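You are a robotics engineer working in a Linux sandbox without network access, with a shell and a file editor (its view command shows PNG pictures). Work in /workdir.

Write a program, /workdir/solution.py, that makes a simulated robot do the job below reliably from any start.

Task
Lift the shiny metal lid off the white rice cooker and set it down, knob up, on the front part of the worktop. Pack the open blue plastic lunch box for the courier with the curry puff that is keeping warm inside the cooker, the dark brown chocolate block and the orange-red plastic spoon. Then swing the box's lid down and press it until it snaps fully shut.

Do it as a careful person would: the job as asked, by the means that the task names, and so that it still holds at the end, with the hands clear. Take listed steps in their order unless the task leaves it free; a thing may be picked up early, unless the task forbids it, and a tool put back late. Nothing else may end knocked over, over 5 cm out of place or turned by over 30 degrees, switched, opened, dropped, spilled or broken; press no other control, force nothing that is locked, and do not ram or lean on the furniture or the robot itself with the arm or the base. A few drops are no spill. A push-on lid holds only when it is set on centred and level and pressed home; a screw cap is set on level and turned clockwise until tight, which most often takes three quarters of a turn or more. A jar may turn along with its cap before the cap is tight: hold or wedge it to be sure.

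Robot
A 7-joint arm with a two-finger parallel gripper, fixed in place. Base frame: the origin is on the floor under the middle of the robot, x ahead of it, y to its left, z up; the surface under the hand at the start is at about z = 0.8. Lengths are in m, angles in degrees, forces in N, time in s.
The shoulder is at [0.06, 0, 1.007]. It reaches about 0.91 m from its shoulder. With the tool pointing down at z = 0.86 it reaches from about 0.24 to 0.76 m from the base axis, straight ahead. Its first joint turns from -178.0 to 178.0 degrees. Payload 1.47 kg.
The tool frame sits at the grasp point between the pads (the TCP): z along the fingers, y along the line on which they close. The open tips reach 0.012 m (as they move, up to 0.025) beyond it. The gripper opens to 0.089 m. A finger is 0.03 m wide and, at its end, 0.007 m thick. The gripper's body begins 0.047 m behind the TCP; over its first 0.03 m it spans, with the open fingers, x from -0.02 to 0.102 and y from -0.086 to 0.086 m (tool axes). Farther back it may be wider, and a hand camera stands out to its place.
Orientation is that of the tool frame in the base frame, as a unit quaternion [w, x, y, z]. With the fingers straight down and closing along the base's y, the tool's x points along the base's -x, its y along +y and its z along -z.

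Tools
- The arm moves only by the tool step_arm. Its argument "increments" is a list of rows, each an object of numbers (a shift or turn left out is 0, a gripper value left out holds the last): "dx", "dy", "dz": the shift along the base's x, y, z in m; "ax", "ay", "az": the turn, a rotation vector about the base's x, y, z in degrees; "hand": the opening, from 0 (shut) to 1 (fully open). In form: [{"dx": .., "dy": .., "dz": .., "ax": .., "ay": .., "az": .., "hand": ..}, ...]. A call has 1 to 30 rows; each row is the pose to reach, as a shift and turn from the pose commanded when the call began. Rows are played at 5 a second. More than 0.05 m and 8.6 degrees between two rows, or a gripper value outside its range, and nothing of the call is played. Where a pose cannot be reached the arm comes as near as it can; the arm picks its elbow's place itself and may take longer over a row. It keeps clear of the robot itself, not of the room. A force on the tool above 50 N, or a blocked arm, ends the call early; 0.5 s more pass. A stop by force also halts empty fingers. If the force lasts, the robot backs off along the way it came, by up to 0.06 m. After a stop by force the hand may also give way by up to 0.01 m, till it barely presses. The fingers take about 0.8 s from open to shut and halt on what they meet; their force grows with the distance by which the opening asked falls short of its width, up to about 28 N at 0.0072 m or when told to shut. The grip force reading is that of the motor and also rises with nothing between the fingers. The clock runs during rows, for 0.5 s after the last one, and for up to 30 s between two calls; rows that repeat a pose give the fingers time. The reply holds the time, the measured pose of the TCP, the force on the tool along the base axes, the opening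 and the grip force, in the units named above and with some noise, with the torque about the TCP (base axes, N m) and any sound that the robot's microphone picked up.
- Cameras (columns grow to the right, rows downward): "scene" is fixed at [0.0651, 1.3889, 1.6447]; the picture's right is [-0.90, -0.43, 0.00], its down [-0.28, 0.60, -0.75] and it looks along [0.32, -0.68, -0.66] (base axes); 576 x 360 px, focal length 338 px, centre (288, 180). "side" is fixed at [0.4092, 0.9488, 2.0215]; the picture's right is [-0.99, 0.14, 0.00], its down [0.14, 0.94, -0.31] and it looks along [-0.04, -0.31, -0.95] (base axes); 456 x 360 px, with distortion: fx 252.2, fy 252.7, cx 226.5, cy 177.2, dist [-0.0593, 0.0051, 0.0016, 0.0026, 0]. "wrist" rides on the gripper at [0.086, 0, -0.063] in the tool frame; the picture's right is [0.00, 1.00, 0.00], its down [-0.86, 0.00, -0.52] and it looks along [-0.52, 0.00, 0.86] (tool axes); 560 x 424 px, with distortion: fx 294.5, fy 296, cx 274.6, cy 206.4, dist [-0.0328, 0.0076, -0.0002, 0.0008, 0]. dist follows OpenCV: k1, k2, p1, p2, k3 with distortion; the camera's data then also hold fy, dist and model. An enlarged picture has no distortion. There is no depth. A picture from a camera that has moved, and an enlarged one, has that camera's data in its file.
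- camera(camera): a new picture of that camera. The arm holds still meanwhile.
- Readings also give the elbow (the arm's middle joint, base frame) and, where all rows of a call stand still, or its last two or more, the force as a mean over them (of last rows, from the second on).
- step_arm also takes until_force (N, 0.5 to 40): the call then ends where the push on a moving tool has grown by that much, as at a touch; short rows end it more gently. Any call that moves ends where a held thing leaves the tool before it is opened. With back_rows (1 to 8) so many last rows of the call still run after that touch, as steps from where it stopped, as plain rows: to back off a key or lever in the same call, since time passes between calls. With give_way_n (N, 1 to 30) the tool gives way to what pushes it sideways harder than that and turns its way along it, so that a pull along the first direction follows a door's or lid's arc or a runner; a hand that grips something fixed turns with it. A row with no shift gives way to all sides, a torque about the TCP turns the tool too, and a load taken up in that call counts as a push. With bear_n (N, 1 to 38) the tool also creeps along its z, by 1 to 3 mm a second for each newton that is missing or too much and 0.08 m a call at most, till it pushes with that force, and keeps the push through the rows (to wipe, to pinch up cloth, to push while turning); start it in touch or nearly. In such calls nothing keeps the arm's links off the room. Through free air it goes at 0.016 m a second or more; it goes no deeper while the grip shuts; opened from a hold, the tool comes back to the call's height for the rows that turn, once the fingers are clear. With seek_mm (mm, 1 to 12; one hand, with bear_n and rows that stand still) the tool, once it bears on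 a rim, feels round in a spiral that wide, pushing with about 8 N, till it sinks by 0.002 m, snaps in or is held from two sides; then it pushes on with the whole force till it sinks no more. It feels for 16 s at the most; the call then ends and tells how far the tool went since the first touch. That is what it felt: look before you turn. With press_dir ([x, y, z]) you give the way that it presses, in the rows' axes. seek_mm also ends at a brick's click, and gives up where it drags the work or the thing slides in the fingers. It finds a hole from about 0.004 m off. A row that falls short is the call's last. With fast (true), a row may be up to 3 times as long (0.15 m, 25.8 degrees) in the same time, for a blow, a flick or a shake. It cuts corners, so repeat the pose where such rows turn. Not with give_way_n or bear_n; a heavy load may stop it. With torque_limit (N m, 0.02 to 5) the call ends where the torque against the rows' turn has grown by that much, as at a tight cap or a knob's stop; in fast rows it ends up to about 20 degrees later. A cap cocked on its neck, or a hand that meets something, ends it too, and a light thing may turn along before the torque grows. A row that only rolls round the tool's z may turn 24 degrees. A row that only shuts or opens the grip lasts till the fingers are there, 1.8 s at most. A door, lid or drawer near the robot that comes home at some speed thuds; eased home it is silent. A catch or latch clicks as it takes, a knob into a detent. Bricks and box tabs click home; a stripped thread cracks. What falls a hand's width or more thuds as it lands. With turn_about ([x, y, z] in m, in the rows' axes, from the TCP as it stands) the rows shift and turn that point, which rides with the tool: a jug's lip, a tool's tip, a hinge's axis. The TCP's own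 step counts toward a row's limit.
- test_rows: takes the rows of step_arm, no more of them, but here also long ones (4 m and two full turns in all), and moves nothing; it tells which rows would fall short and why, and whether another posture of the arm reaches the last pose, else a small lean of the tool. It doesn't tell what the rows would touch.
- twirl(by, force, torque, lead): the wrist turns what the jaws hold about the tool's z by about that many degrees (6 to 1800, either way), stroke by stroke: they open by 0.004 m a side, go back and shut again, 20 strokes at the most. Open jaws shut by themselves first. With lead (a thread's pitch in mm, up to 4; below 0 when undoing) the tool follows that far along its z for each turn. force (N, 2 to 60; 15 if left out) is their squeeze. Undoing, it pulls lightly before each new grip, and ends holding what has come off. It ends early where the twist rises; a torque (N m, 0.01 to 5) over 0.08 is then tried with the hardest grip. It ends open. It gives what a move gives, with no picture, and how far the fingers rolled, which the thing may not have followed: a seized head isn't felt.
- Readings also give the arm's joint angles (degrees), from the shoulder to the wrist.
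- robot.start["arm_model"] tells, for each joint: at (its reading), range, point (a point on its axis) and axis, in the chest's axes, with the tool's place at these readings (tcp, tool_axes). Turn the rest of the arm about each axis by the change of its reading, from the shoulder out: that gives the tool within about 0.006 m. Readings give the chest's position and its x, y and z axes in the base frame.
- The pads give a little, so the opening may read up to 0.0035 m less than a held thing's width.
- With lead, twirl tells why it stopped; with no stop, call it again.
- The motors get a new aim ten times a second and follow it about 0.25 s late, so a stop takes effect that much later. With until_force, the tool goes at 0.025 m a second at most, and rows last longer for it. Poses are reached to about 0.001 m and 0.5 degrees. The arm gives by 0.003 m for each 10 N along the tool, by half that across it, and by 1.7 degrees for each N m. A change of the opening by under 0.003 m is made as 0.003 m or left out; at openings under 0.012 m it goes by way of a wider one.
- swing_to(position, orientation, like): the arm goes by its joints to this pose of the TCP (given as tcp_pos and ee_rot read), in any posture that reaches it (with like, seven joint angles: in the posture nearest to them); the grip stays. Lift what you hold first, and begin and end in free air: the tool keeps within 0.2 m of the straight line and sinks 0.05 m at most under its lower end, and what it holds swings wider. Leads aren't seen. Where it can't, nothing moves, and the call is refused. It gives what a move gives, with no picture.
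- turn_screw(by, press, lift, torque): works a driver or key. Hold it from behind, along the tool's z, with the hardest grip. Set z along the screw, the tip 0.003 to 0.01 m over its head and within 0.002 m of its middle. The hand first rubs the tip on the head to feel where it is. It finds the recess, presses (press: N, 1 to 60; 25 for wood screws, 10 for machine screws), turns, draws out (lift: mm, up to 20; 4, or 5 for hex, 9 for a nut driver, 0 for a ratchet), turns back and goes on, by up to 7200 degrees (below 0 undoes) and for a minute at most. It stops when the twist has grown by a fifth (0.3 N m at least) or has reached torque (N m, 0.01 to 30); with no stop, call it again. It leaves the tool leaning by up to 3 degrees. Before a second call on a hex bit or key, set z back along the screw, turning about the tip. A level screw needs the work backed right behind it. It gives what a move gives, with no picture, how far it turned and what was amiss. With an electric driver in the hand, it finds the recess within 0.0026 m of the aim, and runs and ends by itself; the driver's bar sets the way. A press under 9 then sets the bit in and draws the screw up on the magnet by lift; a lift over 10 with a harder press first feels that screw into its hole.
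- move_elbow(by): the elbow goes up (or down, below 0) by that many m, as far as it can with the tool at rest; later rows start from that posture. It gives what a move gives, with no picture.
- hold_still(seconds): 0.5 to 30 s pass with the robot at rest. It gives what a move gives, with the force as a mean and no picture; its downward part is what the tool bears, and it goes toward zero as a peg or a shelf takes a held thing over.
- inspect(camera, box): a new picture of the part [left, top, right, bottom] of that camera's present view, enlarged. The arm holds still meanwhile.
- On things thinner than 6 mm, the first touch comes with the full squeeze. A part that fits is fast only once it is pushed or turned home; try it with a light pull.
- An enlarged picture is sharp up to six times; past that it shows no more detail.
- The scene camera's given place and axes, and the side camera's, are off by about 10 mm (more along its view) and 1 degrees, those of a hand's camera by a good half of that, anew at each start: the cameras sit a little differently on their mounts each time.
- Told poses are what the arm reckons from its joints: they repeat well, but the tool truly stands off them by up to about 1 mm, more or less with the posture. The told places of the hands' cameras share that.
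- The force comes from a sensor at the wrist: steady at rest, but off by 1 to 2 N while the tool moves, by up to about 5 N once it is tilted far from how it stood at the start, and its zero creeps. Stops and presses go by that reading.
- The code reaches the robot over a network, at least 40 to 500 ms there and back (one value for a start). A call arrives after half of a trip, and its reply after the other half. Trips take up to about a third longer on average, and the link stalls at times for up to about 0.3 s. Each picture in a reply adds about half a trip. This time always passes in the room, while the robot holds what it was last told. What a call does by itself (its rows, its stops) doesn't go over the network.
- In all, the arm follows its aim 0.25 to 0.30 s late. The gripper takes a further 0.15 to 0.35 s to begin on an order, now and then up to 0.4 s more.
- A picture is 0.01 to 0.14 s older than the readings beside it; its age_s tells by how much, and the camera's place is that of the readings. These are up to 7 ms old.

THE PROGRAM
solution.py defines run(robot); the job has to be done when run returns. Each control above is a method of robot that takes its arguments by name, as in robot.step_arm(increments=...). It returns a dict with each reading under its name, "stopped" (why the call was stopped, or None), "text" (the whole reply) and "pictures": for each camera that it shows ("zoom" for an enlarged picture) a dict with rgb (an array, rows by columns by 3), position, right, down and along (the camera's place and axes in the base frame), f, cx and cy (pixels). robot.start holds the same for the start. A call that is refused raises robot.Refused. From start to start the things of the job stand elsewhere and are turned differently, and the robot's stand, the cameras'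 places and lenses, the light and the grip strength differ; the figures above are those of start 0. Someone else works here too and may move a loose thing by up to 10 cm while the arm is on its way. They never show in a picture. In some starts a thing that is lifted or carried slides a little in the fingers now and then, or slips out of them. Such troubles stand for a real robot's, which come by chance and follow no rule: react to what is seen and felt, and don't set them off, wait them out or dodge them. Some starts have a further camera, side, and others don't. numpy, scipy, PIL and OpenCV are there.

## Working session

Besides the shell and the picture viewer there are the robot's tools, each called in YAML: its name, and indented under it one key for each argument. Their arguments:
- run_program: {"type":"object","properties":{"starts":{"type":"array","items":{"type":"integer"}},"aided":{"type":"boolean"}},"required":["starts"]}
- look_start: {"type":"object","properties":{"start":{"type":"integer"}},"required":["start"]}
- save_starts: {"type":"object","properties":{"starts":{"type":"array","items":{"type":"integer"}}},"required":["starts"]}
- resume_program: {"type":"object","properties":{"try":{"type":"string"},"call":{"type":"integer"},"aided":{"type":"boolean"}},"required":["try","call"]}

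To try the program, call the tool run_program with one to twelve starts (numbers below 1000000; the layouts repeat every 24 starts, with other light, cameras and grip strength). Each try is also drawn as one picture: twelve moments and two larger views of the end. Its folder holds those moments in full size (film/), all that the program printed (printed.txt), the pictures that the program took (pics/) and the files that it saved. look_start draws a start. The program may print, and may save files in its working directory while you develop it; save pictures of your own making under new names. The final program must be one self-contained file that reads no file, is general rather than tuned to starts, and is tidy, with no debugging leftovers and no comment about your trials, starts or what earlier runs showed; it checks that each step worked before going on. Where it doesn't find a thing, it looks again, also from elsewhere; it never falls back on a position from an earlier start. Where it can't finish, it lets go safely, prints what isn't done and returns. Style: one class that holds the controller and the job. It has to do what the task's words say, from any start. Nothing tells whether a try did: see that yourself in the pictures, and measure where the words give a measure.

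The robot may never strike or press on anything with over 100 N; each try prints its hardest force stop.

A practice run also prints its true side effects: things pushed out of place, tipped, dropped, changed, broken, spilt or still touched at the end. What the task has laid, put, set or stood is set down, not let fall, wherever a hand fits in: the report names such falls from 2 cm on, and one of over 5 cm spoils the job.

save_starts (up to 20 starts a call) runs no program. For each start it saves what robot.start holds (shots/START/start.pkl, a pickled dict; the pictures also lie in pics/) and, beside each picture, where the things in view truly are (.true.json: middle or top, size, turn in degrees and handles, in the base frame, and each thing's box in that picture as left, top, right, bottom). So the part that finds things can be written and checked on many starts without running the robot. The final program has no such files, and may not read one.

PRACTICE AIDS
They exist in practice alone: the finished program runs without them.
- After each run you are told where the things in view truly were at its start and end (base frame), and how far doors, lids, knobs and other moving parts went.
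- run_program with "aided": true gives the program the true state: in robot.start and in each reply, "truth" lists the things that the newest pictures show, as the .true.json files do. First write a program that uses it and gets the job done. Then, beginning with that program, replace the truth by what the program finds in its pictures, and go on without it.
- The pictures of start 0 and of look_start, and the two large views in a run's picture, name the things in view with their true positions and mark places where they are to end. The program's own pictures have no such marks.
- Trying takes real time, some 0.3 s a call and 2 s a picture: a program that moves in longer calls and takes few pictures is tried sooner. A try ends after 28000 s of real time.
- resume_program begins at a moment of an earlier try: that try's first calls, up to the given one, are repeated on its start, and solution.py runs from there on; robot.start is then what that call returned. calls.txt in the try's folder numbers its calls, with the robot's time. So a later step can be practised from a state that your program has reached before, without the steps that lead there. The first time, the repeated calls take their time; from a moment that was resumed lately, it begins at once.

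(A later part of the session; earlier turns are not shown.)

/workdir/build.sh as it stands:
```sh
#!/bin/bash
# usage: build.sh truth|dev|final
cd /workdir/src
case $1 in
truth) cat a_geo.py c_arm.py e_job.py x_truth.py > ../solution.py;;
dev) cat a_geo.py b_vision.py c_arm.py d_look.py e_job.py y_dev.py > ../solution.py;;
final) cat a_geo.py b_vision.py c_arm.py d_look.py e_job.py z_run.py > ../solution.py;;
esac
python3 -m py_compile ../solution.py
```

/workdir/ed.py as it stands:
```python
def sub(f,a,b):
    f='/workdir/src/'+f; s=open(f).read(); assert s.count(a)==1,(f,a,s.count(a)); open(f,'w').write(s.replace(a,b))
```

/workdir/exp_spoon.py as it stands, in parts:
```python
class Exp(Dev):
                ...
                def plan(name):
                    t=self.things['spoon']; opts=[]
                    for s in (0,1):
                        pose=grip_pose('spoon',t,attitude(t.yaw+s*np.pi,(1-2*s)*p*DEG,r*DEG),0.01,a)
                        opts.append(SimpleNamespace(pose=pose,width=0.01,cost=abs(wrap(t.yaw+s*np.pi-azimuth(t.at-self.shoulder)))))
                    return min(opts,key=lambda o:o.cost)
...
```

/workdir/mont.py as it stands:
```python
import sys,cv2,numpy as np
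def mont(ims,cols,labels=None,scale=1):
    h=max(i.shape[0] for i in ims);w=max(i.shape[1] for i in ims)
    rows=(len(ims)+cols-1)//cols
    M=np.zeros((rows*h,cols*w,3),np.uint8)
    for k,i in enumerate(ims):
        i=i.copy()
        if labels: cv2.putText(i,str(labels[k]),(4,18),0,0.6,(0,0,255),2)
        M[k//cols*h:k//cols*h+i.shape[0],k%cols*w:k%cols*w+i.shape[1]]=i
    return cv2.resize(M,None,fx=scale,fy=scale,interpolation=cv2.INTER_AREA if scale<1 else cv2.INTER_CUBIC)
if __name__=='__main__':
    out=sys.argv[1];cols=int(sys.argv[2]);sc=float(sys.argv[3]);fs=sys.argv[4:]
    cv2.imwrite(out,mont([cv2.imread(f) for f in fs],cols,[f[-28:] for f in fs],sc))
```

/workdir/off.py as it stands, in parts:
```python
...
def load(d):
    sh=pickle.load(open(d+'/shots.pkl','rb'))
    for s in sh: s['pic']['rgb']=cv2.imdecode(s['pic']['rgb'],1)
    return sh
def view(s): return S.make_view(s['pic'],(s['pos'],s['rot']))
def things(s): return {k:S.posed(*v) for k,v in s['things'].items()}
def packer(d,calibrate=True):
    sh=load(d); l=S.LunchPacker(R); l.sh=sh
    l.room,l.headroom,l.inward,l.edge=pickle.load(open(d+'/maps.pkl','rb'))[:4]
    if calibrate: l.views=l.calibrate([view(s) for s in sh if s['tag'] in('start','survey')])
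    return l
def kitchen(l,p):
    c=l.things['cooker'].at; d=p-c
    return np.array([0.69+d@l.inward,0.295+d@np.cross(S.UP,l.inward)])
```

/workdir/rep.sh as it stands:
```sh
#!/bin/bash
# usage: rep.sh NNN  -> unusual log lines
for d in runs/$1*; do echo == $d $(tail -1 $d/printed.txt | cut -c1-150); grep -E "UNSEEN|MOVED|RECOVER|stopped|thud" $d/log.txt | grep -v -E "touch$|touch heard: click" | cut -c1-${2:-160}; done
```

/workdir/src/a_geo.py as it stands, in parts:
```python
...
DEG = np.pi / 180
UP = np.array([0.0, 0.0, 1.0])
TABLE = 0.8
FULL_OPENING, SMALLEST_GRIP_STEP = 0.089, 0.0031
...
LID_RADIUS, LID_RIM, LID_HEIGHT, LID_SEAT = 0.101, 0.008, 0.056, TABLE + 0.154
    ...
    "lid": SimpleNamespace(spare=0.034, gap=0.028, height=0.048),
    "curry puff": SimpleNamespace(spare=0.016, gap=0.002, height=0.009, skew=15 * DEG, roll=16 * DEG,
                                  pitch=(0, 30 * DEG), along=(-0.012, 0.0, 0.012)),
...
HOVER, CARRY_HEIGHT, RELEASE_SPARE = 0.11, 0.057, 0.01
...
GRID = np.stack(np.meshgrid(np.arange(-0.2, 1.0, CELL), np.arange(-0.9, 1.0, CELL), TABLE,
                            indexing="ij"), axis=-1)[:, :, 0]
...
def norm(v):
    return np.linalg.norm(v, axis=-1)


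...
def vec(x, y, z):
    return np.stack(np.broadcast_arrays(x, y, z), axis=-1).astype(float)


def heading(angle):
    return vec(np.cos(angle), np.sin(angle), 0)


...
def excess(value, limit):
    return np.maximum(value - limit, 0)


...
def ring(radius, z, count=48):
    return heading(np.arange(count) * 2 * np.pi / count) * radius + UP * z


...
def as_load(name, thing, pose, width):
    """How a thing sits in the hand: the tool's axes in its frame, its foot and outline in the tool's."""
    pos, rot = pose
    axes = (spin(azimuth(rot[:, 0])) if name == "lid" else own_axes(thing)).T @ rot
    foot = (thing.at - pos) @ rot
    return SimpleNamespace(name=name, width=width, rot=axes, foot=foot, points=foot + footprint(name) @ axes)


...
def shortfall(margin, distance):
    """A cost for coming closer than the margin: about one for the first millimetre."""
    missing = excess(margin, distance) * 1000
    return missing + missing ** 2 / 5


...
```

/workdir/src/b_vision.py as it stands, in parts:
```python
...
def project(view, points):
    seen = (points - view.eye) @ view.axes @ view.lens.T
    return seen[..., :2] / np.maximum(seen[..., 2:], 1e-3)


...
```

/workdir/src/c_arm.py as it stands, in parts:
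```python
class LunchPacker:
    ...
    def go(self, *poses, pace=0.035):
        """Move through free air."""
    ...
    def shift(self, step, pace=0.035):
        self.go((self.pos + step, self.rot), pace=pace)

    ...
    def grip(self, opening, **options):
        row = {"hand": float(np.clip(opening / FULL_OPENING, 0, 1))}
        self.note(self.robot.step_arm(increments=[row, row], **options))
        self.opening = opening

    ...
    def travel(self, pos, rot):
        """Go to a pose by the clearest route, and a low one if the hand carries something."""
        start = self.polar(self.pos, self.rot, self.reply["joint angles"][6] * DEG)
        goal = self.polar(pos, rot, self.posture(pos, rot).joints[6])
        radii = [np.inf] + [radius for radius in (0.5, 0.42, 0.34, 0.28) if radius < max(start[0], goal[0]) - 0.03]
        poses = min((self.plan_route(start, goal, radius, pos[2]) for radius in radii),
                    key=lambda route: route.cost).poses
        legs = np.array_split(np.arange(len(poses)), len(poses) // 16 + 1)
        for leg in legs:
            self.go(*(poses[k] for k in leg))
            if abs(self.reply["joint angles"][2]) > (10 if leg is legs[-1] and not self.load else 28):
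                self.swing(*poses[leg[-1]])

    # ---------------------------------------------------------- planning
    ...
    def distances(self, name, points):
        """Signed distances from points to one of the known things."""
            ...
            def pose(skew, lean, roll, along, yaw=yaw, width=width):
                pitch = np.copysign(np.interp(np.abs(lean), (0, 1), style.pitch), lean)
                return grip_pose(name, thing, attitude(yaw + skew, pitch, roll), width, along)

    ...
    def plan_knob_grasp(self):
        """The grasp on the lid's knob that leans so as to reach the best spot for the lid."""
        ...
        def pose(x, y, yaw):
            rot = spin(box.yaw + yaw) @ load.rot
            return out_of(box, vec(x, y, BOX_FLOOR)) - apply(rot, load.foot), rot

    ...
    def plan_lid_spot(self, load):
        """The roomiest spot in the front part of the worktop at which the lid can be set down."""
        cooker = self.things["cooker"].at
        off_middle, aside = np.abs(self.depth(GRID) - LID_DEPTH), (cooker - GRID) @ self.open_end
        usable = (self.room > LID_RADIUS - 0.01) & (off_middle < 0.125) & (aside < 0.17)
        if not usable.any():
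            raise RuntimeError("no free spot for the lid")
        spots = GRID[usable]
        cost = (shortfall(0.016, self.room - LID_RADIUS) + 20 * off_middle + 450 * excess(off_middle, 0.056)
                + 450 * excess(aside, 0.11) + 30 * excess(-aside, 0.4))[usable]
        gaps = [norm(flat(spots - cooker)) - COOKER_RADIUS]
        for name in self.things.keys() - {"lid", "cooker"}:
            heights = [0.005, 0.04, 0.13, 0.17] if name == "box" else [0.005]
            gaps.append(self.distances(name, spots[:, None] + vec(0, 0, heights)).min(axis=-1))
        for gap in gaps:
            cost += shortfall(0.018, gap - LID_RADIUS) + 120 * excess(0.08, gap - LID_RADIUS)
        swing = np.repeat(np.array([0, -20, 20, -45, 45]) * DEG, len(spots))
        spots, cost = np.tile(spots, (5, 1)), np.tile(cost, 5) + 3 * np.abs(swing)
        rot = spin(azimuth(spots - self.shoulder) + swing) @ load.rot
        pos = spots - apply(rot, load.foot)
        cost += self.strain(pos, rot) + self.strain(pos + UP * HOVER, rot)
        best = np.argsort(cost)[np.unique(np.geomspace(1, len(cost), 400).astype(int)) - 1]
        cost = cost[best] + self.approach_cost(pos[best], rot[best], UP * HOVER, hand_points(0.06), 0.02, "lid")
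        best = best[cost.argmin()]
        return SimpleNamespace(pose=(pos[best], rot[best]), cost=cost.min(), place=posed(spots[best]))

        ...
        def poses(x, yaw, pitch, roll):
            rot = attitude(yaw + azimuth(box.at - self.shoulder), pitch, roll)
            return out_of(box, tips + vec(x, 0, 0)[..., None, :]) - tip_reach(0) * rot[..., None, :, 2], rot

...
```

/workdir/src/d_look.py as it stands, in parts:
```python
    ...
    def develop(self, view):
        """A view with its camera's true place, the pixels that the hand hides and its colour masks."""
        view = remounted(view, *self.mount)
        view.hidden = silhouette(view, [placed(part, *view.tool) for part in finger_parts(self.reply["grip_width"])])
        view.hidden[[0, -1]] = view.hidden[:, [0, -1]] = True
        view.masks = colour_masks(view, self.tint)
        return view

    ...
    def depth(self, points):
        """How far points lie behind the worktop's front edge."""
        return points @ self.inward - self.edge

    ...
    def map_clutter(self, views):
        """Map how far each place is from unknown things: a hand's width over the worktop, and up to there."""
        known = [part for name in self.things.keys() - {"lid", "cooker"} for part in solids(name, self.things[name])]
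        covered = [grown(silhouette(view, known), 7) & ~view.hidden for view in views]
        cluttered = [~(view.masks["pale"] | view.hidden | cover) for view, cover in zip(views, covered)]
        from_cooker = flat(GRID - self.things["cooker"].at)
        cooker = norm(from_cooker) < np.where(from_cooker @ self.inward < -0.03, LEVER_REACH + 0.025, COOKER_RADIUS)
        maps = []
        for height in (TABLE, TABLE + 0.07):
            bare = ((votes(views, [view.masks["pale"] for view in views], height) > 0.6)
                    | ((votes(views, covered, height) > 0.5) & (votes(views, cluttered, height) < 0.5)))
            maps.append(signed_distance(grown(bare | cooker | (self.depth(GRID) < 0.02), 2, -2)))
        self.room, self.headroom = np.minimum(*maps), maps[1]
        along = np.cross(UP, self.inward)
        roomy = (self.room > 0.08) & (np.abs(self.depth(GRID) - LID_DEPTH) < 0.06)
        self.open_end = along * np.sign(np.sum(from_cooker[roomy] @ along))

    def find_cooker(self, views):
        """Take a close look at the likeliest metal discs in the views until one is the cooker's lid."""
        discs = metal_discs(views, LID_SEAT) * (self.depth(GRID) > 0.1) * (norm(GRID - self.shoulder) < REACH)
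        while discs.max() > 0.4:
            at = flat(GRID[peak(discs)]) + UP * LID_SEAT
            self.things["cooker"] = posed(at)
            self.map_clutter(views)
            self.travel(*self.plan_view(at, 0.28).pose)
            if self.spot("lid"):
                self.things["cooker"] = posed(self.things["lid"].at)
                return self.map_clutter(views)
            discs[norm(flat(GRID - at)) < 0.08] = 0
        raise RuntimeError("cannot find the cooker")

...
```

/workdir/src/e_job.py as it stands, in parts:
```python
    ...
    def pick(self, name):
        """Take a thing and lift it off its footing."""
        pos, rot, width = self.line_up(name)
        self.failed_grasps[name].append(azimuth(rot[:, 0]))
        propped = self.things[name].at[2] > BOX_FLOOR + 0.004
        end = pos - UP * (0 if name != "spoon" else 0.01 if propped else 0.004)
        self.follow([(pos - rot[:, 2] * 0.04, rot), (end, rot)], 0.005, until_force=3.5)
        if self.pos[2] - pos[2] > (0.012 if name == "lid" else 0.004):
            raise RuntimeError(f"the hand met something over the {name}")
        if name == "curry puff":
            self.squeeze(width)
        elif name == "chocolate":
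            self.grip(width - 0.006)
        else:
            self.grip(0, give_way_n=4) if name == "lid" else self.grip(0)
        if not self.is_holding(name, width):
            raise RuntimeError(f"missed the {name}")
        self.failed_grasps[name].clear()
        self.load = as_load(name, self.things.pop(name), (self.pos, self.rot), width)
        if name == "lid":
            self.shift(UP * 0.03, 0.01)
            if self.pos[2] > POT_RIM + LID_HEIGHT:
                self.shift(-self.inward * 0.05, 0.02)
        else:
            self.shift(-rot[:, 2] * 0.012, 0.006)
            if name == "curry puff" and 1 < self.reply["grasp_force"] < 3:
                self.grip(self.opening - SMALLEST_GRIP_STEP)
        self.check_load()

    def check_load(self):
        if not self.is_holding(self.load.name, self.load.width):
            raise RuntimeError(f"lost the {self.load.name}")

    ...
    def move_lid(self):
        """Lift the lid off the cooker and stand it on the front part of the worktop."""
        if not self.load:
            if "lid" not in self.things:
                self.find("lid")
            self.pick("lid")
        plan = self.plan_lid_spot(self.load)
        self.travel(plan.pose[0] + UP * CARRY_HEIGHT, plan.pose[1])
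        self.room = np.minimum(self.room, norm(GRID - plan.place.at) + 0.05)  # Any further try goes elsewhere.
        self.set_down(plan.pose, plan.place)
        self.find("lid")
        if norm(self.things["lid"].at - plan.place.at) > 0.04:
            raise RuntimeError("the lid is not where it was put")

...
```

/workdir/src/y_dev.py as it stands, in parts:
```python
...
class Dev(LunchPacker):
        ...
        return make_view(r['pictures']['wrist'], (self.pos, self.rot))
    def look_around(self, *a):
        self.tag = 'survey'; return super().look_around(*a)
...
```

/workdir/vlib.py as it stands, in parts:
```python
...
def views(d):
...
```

```bash
cd /workdir && python3 - <<'EOF'
from ed import sub
sub('a_geo.py','height=0.009, skew=15 * DEG, roll=16 * DEG','height=0.009, skew=4 * DEG, roll=16 * DEG')
import json,glob
for f in sorted(glob.glob('shots/*/pics/*true.json'))[:200]:
    for t in json.load(open(f)):
        if 'basin' in str(t.get('name',''))+str(t.get('id','')): print(t); raise SystemExit
EOF
./build.sh dev
cat > t_spot.py <<'EOF'
import glob,sys,numpy as np,solution as S,off,cv2
from mont import mont
ims=[];labs=[]
for d in sorted(sum([glob.glob(f'runs/{p}*') for p in sys.argv[1:]],[])):
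    l=off.packer(d)
    k=[i for i,s in enumerate(l.sh) if s['tag']=='spot lid' and s['width']<0.08][0]
    l.things=off.things(l.sh[k]); views=l.views
    l.reply=dict(l.reply,grip_width=0.089)
    views+= [l.develop(off.view(s)) for s in l.sh[:k] if s['tag']=='overview']
    l.map_clutter(views)
    p=l.plan_knob_grasp(); q=l.plan_lid_spot(S.as_load('lid',l.things['lid'],p.pose,p.width)); at=q.place.at
    kk=off.kitchen(l,at)
    gaps={n:round(1000*(l.distances(n,at+S.vec(0,0,[0.005,0.04,0.13,0.17] if n=='box' else [0.005])).min()-0.101)) for n in l.things if n not in('lid','cooker')}
    print(d[5:],'cost %.0f'%q.cost,np.round(kk,2),'basin %.0f'%(1000*(S.norm(kk-[0.625,0.705])-0.101-0.135)),gaps,'open',round(l.open_end@np.cross(S.UP,l.inward)))
    im=np.zeros(l.room.shape+(3,),np.uint8); im[l.room>0]=(0,160,0); im[l.headroom>0]+=np.array((90,60,60),np.uint8)
    im[np.abs(l.depth(S.GRID))<0.004]=(0,0,255)
    for n,t in list(l.things.items())+[('spot',q.place)]:
        c=np.rint((t.at[:2]-S.GRID[0,0,:2])/S.CELL).astype(int); r={'spot':20,'lid':1,'cooker':25,'box':18}.get(n,4)
        cv2.circle(im,(int(c[1]),int(c[0])),r,(0,255,255) if n=='spot' else (255,255,255),1)
    ims.append(np.ascontiguousarray(im[::-1,::-1][:190])); labs.append(d[5:])
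cv2.imwrite('v/a.png',mont(ims,4,labs,1.0))
EOF
python3 t_spot.py 025 026
```

```text
025_start100 cost 11 [0.4  0.56] basin 28 {'box': 83, 'chocolate': 45, 'spoon': 20} open 1
025_start101 cost 7 [0.35 0.77] basin 45 {'box': 285, 'chocolate': 196, 'spoon': 52} open 1
025_start102 cost 6 [0.41 0.85] basin 21 {'box': 435, 'chocolate': 192, 'spoon': 80} open 1
025_start103 cost 52 [0.28 0.49] basin 170 {'box': 57, 'chocolate': 18, 'spoon': 18} open 1
025_start106 cost 17 [0.4  0.58] basin 20 {'box': 140, 'chocolate': 20, 'spoon': 18} open 1
025_start107 cost 3 [0.41 0.41] basin 128 {'box': 79, 'chocolate': 73, 'spoon': 87} open 1
025_start111 cost 22 [0.35 0.53] basin 90 {'box': 22, 'chocolate': 46, 'spoon': 21} open 1
025_start118 cost 5 [0.45 0.51] basin 25 {'box': 69, 'chocolate': 80, 'spoon': 79} open 1
025_start96 cost 10 [0.46 0.5 ] basin 28 {'box': 31, 'chocolate': 71, 'spoon': 80} open 1
025_start97 cost 9 [0.42 0.9 ] basin 50 {'box': 535, 'chocolate': 271, 'spoon': 80} open 1
025_start98 cost 8 [0.35 0.74] basin 42 {'box': 207, 'chocolate': 147, 'spoon': 36} open 1
025_start99 cost 3 [0.44 0.53] basin 18 {'box': 162, 'chocolate': 78, 'spoon': 68} open 1
026_start100 cost 11 [0.4  0.56] basin 27 {'box': 83, 'chocolate': 45, 'spoon': 20} open 1
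026_start102 cost 6 [0.41 0.85] basin 20 {'box': 435, 'chocolate': 192, 'spoon': 80} open 1
026_start104 cost 8 [0.35 0.84] basin 70 {'box': 398, 'chocolate': 262, 'spoon': 61} open 1
026_start105 cost 15 [0.34 0.8 ] basin 58 {'box': 301, 'chocolate': 205, 'spoon': 19} open 1
026_start108 cost 8 [0.38 0.18] basin 340 {'box': 38, 'chocolate': 320, 'spoon': 357} open 1
026_start109 cost 2 [0.38 0.68] basin 11 {'box': 338, 'chocolate': 105, 'spoon': 174} open 1
026_start110 cost 2 [0.38 0.7 ] basin 12 {'box': 287, 'chocolate': 323, 'spoon': 94} open 1
026_start112 cost 7 [0.35 0.77] basin 45 {'box': 210, 'chocolate': 52, 'spoon': 121} open 1
026_start113 cost 2 [0.38 0.71] basin 14 {'box': 81} open 1
026_start114 cost 8 [0.46 0.51] basin 23 {'box': 24, 'chocolate': 82, 'spoon': 94} open 1
026_start115 cost 5 [0.37 0.83] basin 44 {'box': 350, 'chocolate': 77, 'spoon': 243} open 1
026_start116 cost 3 [0.37 0.76] basin 25 {'box': 384, 'chocolate': 139, 'spoon': 77} open 1Traceback (most recent call last):
  File "<stdin>", line 6, in <module>
AttributeError: 'str' object has no attribute 'get'
```

View /workdir/v/a.png

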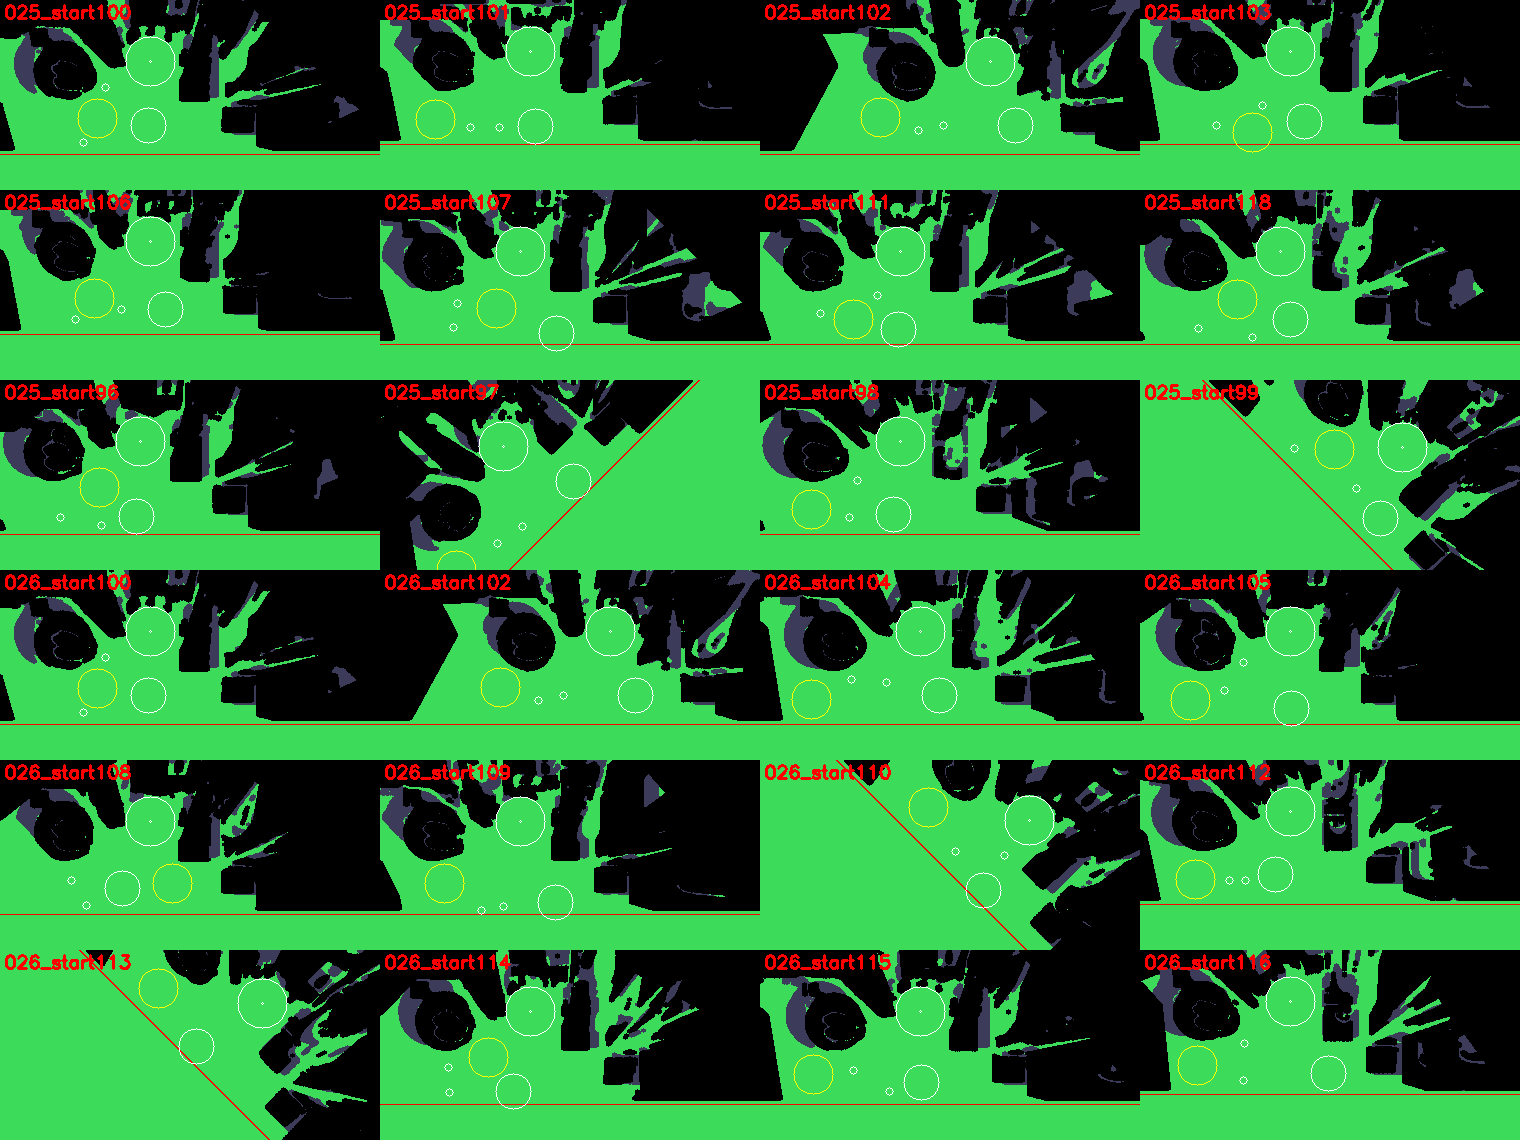

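```bash
cd /workdir && python3 - <<'EOF'
import json,glob
seen=set()
for f in sorted(glob.glob('shots/*/pics/*true.json')):
    J=json.load(open(f))
    L=J if isinstance(J,list) else [v for v in J.values() if isinstance(v,list)][0]
    for t in L:
        if isinstance(t,dict) and any(k in str(t) for k in('basin',)) and 'b' not in seen: print(t); seen.add('b')
EOF
grep -h -o "blue basin[^;]*" runs/*/printed.txt | head -2; python3 - <<'EOF'
import sys; sys.path.insert(0,'/workdir')
import numpy as np,solution as S,off,cv2
l=off.packer('/workdir/runs/026_start113'); v=l.views[4]
c=np.array([0.732,-0.315,0])+S.heading(-np.pi/4)*(0.625-0.69)+S.heading(np.pi/4)*(0.705-0.295)
im=v.rgb.astype(np.uint8)[...,::-1].copy(); im=cv2.resize(im,None,fx=3,fy=3)
for r,z,col in((0.125,0.898,(0,0,255)),(0.135,0.898,(255,0,255)),(0.1,0.8,(0,255,255))):
    for p in S.project(v,c+S.ring(r,z,90)): cv2.circle(im,(int(p[0]*3+1),int(p[1]*3+1)),1,col,-1)
cv2.imwrite('/workdir/v/a.png',im[:520,130:800])
EOF
```

```text
{'name': 'blue basin', 'centre': [0.625, 0.255, 0.849], 'size': [0.28, 0.28, 0.097], 'yaw': 180.0, 'tilt': 0, 'foot_top_z': [0.8, 0.897], 'box': [302, 76, 387, 149]}
```

View /workdir/v/a.png

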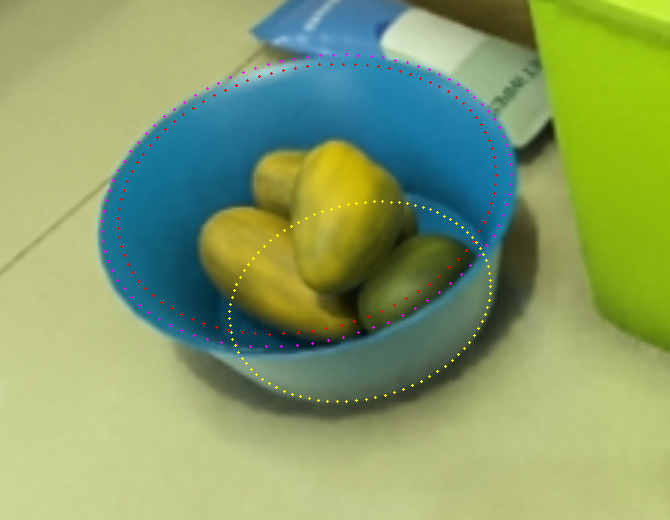

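```bash
cd /workdir && python3 - <<'EOF'
from ed import sub
sub('d_look.py','for height in (TABLE, TABLE + 0.07):','for height in TABLE + np.array([0, 0.06, 0.09]):')
sub('d_look.py','self.room, self.headroom = np.minimum(*maps), maps[1]','self.room, self.headroom = np.min(maps, axis=0), maps[1]')
sub('d_look.py','''"""Map how far each place is from unknown things: a hand's width over the worktop, and up to there."""''','''"""Map how far each place is from unknown things, at any low height and at that of the hand."""''')
sub('c_arm.py','''        cost = (shortfall(0.016, self.room - LID_RADIUS) + 20 * off_middle + 450 * excess(off_middle, 0.056)
                + 450 * excess(aside, 0.11) + 30 * excess(-aside, 0.4))[usable]''','''        cost = (shortfall(0.01, self.room - LID_RADIUS) + 120 * excess(0.04, self.room - LID_RADIUS)
                + 20 * off_middle + 450 * excess(off_middle, 0.056)
                + 450 * excess(aside, 0.11) + 30 * excess(-aside, 0.4))[usable]''')
sub('y_dev.py','''    def look_around(self, *a):''','''    def find_cooker(self, views):
        super().find_cooker(views); self.tag = 'overview'
    def look_around(self, *a):''')
EOF
./build.sh dev; sed -i 's/-0.101-0.135/-0.101-0.14/' t_spot.py; python3 t_spot.py 024 026 | cut -c1-110
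```

```text
024_start10 cost 24 [0.41 0.58] basin 14 {'box': 138, 'chocolate': 17, 'spoon': 19} open 1
024_start14 cost 4 [0.36 0.73] basin 28 {'box': 316, 'chocolate': 355, 'spoon': 119} open 1
024_start15 cost 20 [0.35 0.54] basin 78 {'box': 31, 'chocolate': 50, 'spoon': 18} open 1
024_start16 cost 6 [0.35 0.77] basin 43 {'box': 211, 'chocolate': 56, 'spoon': 124} open 1
024_start17 cost 3 [0.35 0.71] basin 37 {'box': 82} open 1
024_start18 cost 11 [0.46 0.49] basin 28 {'box': 22, 'chocolate': 96, 'spoon': 105} open 1
024_start19 cost 6 [0.37 0.83] basin 44 {'box': 350, 'chocolate': 76, 'spoon': 242} open 1
024_start20 cost 7 [0.37 0.75] basin 17 {'box': 379, 'chocolate': 131, 'spoon': 73} open 1
024_start21 cost 15 [0.4  0.39] basin 147 {'box': 30, 'chocolate': 23, 'spoon': 156} open 1
024_start22 cost 11 [0.44 0.51] basin 31 {'box': 59, 'chocolate': 69, 'spoon': 77} open 1
024_start23 cost 9 [0.35 0.4 ] basin 172 {'box': 79, 'chocolate': 37, 'spoon': 125} open 1
024_start7 cost 54 [0.28 0.48] basin 171 {'box': 51, 'chocolate': 20, 'spoon': 21} open 1
026_start100 cost 13 [0.4  0.56] basin 29 {'box': 76, 'chocolate': 48, 'spoon': 18} open 1
026_start102 cost 6 [0.39 0.86] basin 37 {'box': 448, 'chocolate': 200, 'spoon': 82} open 1
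026_start104 cost 10 [0.35 0.84] basin 63 {'box': 393, 'chocolate': 257, 'spoon': 57} open 1
026_start105 cost 15 [0.34 0.8 ] basin 53 {'box': 301, 'chocolate': 205, 'spoon': 19} open 1
026_start108 cost 10 [0.35 0.19] basin 344 {'box': 20, 'chocolate': 308, 'spoon': 352} open 1
026_start109 cost 2 [0.35 0.69] basin 34 {'box': 355, 'chocolate': 102, 'spoon': 174} open 1
026_start110 cost 3 [0.34 0.69] basin 40 {'box': 276, 'chocolate': 321, 'spoon': 81} open 1
026_start112 cost 7 [0.35 0.77] basin 40 {'box': 210, 'chocolate': 52, 'spoon': 121} open 1
026_start113 cost 4 [0.35 0.75] basin 34 {'box': 116} open 1
026_start114 cost 11 [0.46 0.5 ] basin 26 {'box': 22, 'chocolate': 92, 'spoon': 101} open 1
026_start115 cost 6 [0.37 0.83] basin 43 {'box': 351, 'chocolate': 78, 'spoon': 243} open 1
026_start116 cost 6 [0.38 0.76] basin 9 {'box': 380, 'chocolate': 131, 'spoon': 76} open 1
```

```bash
cd /workdir && python3 - <<'EOF'
from ed import sub
sub('e_job.py','''            self.shift(-rot[:, 2] * 0.012, 0.006)
            if name == "curry puff" and 1 < self.reply["grasp_force"] < 3:
                self.grip(self.opening - SMALLEST_GRIP_STEP)
        self.check_load()

    def check_load(self):
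''','''            self.shift(-rot[:, 2] * 0.012, 0.006)
        self.check_load()

    def check_load(self):
        """Make sure that the load is still there, and tighten a grip on the puff that has gone slack."""
        if self.load.name == "curry puff" and 0.7 < self.reply["grasp_force"] < 2.9:
            self.grip(self.opening - SMALLEST_GRIP_STEP)
''')
sub('e_job.py','''            self.travel(plan.pose[0] + UP * CARRY_HEIGHT, plan.pose[1])
            self.check_load()
''','''            self.travel(plan.pose[0] + UP * CARRY_HEIGHT, plan.pose[1])
''')
sub('c_arm.py','''            self.go(*(poses[k] for k in leg))
''','''            self.go(*(poses[k] for k in leg))
            if self.load:
                self.check_load()
''')
sub('c_arm.py','increments=[row, row], **options','increments=[row] * 4, **options')
EOF
./build.sh dev; ./rep.sh 026 150 | grep -v "UNSEEN lid" | cut -c1-150
```

```text
== runs/026_start100 kn=14 li=9 grcu=15 pacu=0 grch=0 pach=0 grsp=0 pasp=0 grsp=0 pasp=0 sw=0 cpu 38 t 350
  t111 [0.6799, 0.2377, 0.8716] F [-0.1, -0.2, 0.0] w 0.0456 0.1 [25, 39, -2, 77, -6, 57, 28] stopped in row 2: the held thing left the tool
  t231 [0.2632, 0.5445, 0.8851] F [0.0, -0.3, 0.2] w 0.0 20.4 [67, 17, 3, 114, -5, 34, 12] stopped in row 4: the held thing left the tool
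RECOVER RuntimeError: lost the spoon
== runs/026_start102 kn=6 li=6 grcu=11 pacu=0 grch=0 grch=0 grch=0 pach=0 grsp=0 pasp=0 grsp=0 pasp=0 sw=0 cpu 40 t 339
RECOVER RuntimeError: missed the chocolate
SEEN chocolate [0.2848 0.0458 0.8   ] 113 0 score 0.95 shown 1.00 MOVED d 91 0.1s
  t220 [0.3116, 0.1515, 0.8841] F [-0.5, 0.6, 0.2] w 0.0 22.8 [19, -19, 4, 149, 13, 61, 36] stopped in row 5: the held thing left the tool
RECOVER RuntimeError: stopped in row 5: the held thing left the tool; the commanded pose is now the measured one
== runs/026_start104 kn=12 kn=11 li=8 grcu=10 pacu=0 grch=0 pach=0 grsp=0 pasp=1 grsp=0 pasp=0 sw=0 cpu 41 t 324
  t43 [0.6352, 0.1933, 1.0415] F [-1.0, -0.5, 0.6] w 0.0 19.3 [19, 2, 0, 115, -1, 27, 2] stopped in row 4: the held thing left the tool
RECOVER RuntimeError: stopped in row 4: the held thing left the tool; the commanded pose is now the measured one
  t215 [0.4461, 0.4419, 0.8979] F [0.4, -0.4, 0.3] w 0.0 22.6 [42, 17, 5, 109, 7, 39, 99] stopped in row 9: the held thing left the tool
RECOVER RuntimeError: stopped in row 9: the held thing left the tool; the commanded pose is now the measured one
== runs/026_start105 kn=21 li=16 grcu=16 pacu=0 grcu=2 grcu=0 pacu=0 grch=2 pach=0 grsp=0 pasp=1 sw=0 cpu 38 t 301
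  t113 [0.4795, 0.2935, 0.9221] F [0.1, 0.0, -0.3] w 0.04 0.1 [27, 3, 7, 123, -3, 42, -5] stopped in row 12: the held thing left the tool heard: thud
RECOVER RuntimeError: stopped in row 12: the held thing left the tool; the commanded pose is now the measured one
SEEN curry puff [0.4929 0.2939 0.8   ] 210 0 score 0.82 shown 1.00 MOVED d 6 0.1s
== runs/026_start108 kn=11 li=7 grcu=15 pacu=0 grch=0 pach=0 grsp=0 pasp=0 sw=0 cpu 32 t 274
== runs/026_start109 kn=6 li=1 grcu=16 pacu=0 grch=0 pach=0 grsp=0 pasp=0 sw=1 cpu 29 t 274
== runs/026_start110 kn=5 li=1 grcu=13 pacu=0 grch=33 pach=0 grsp=0 pasp=0 sw=0 cpu 31 t 269
== runs/026_start112 kn=11 li=7 grcu=12 pacu=0 grch=0 pach=0 grsp=0 pasp=0 sw=0 cpu 33 t 277
== runs/026_start113 kn=5 li=1 li=1 li=1 li=1 li=1 cpu 20 t 232
RECOVER RuntimeError: found no footing for the lid
RECOVER RuntimeError: found no footing for the lid
RECOVER RuntimeError: found no footing for the lid
RECOVER RuntimeError: found no footing for the lid
RECOVER RuntimeError: found no footing for the lid
  t108 [0.8186, 0.1753, 0.9237] F [-0.3, -0.1, 1.1] w 0.0 23.1 [12, 45, 4, 71, -26, 34, 39] stopped in row 1: the held thing left the tool
RECOVER RuntimeError: cannot find the lid
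RECOVER RuntimeError: cannot find the lid
== runs/026_start114 kn=9 li=8 grcu=12 pacu=0 grch=1 pach=0 grsp=0 pasp=0 sw=0 cpu 31 t 259
== runs/026_start115 kn=9 li=5 grcu=11 pacu=1 grch=0 pach=0 grsp=0 pasp=3 sw=0 cpu 30 t 240
== runs/026_start116 kn=6 li=2 grcu=12 pacu=0 grch=0 pach=0 grsp=0 pasp=0 sw=0 cpu 31 t 282
```

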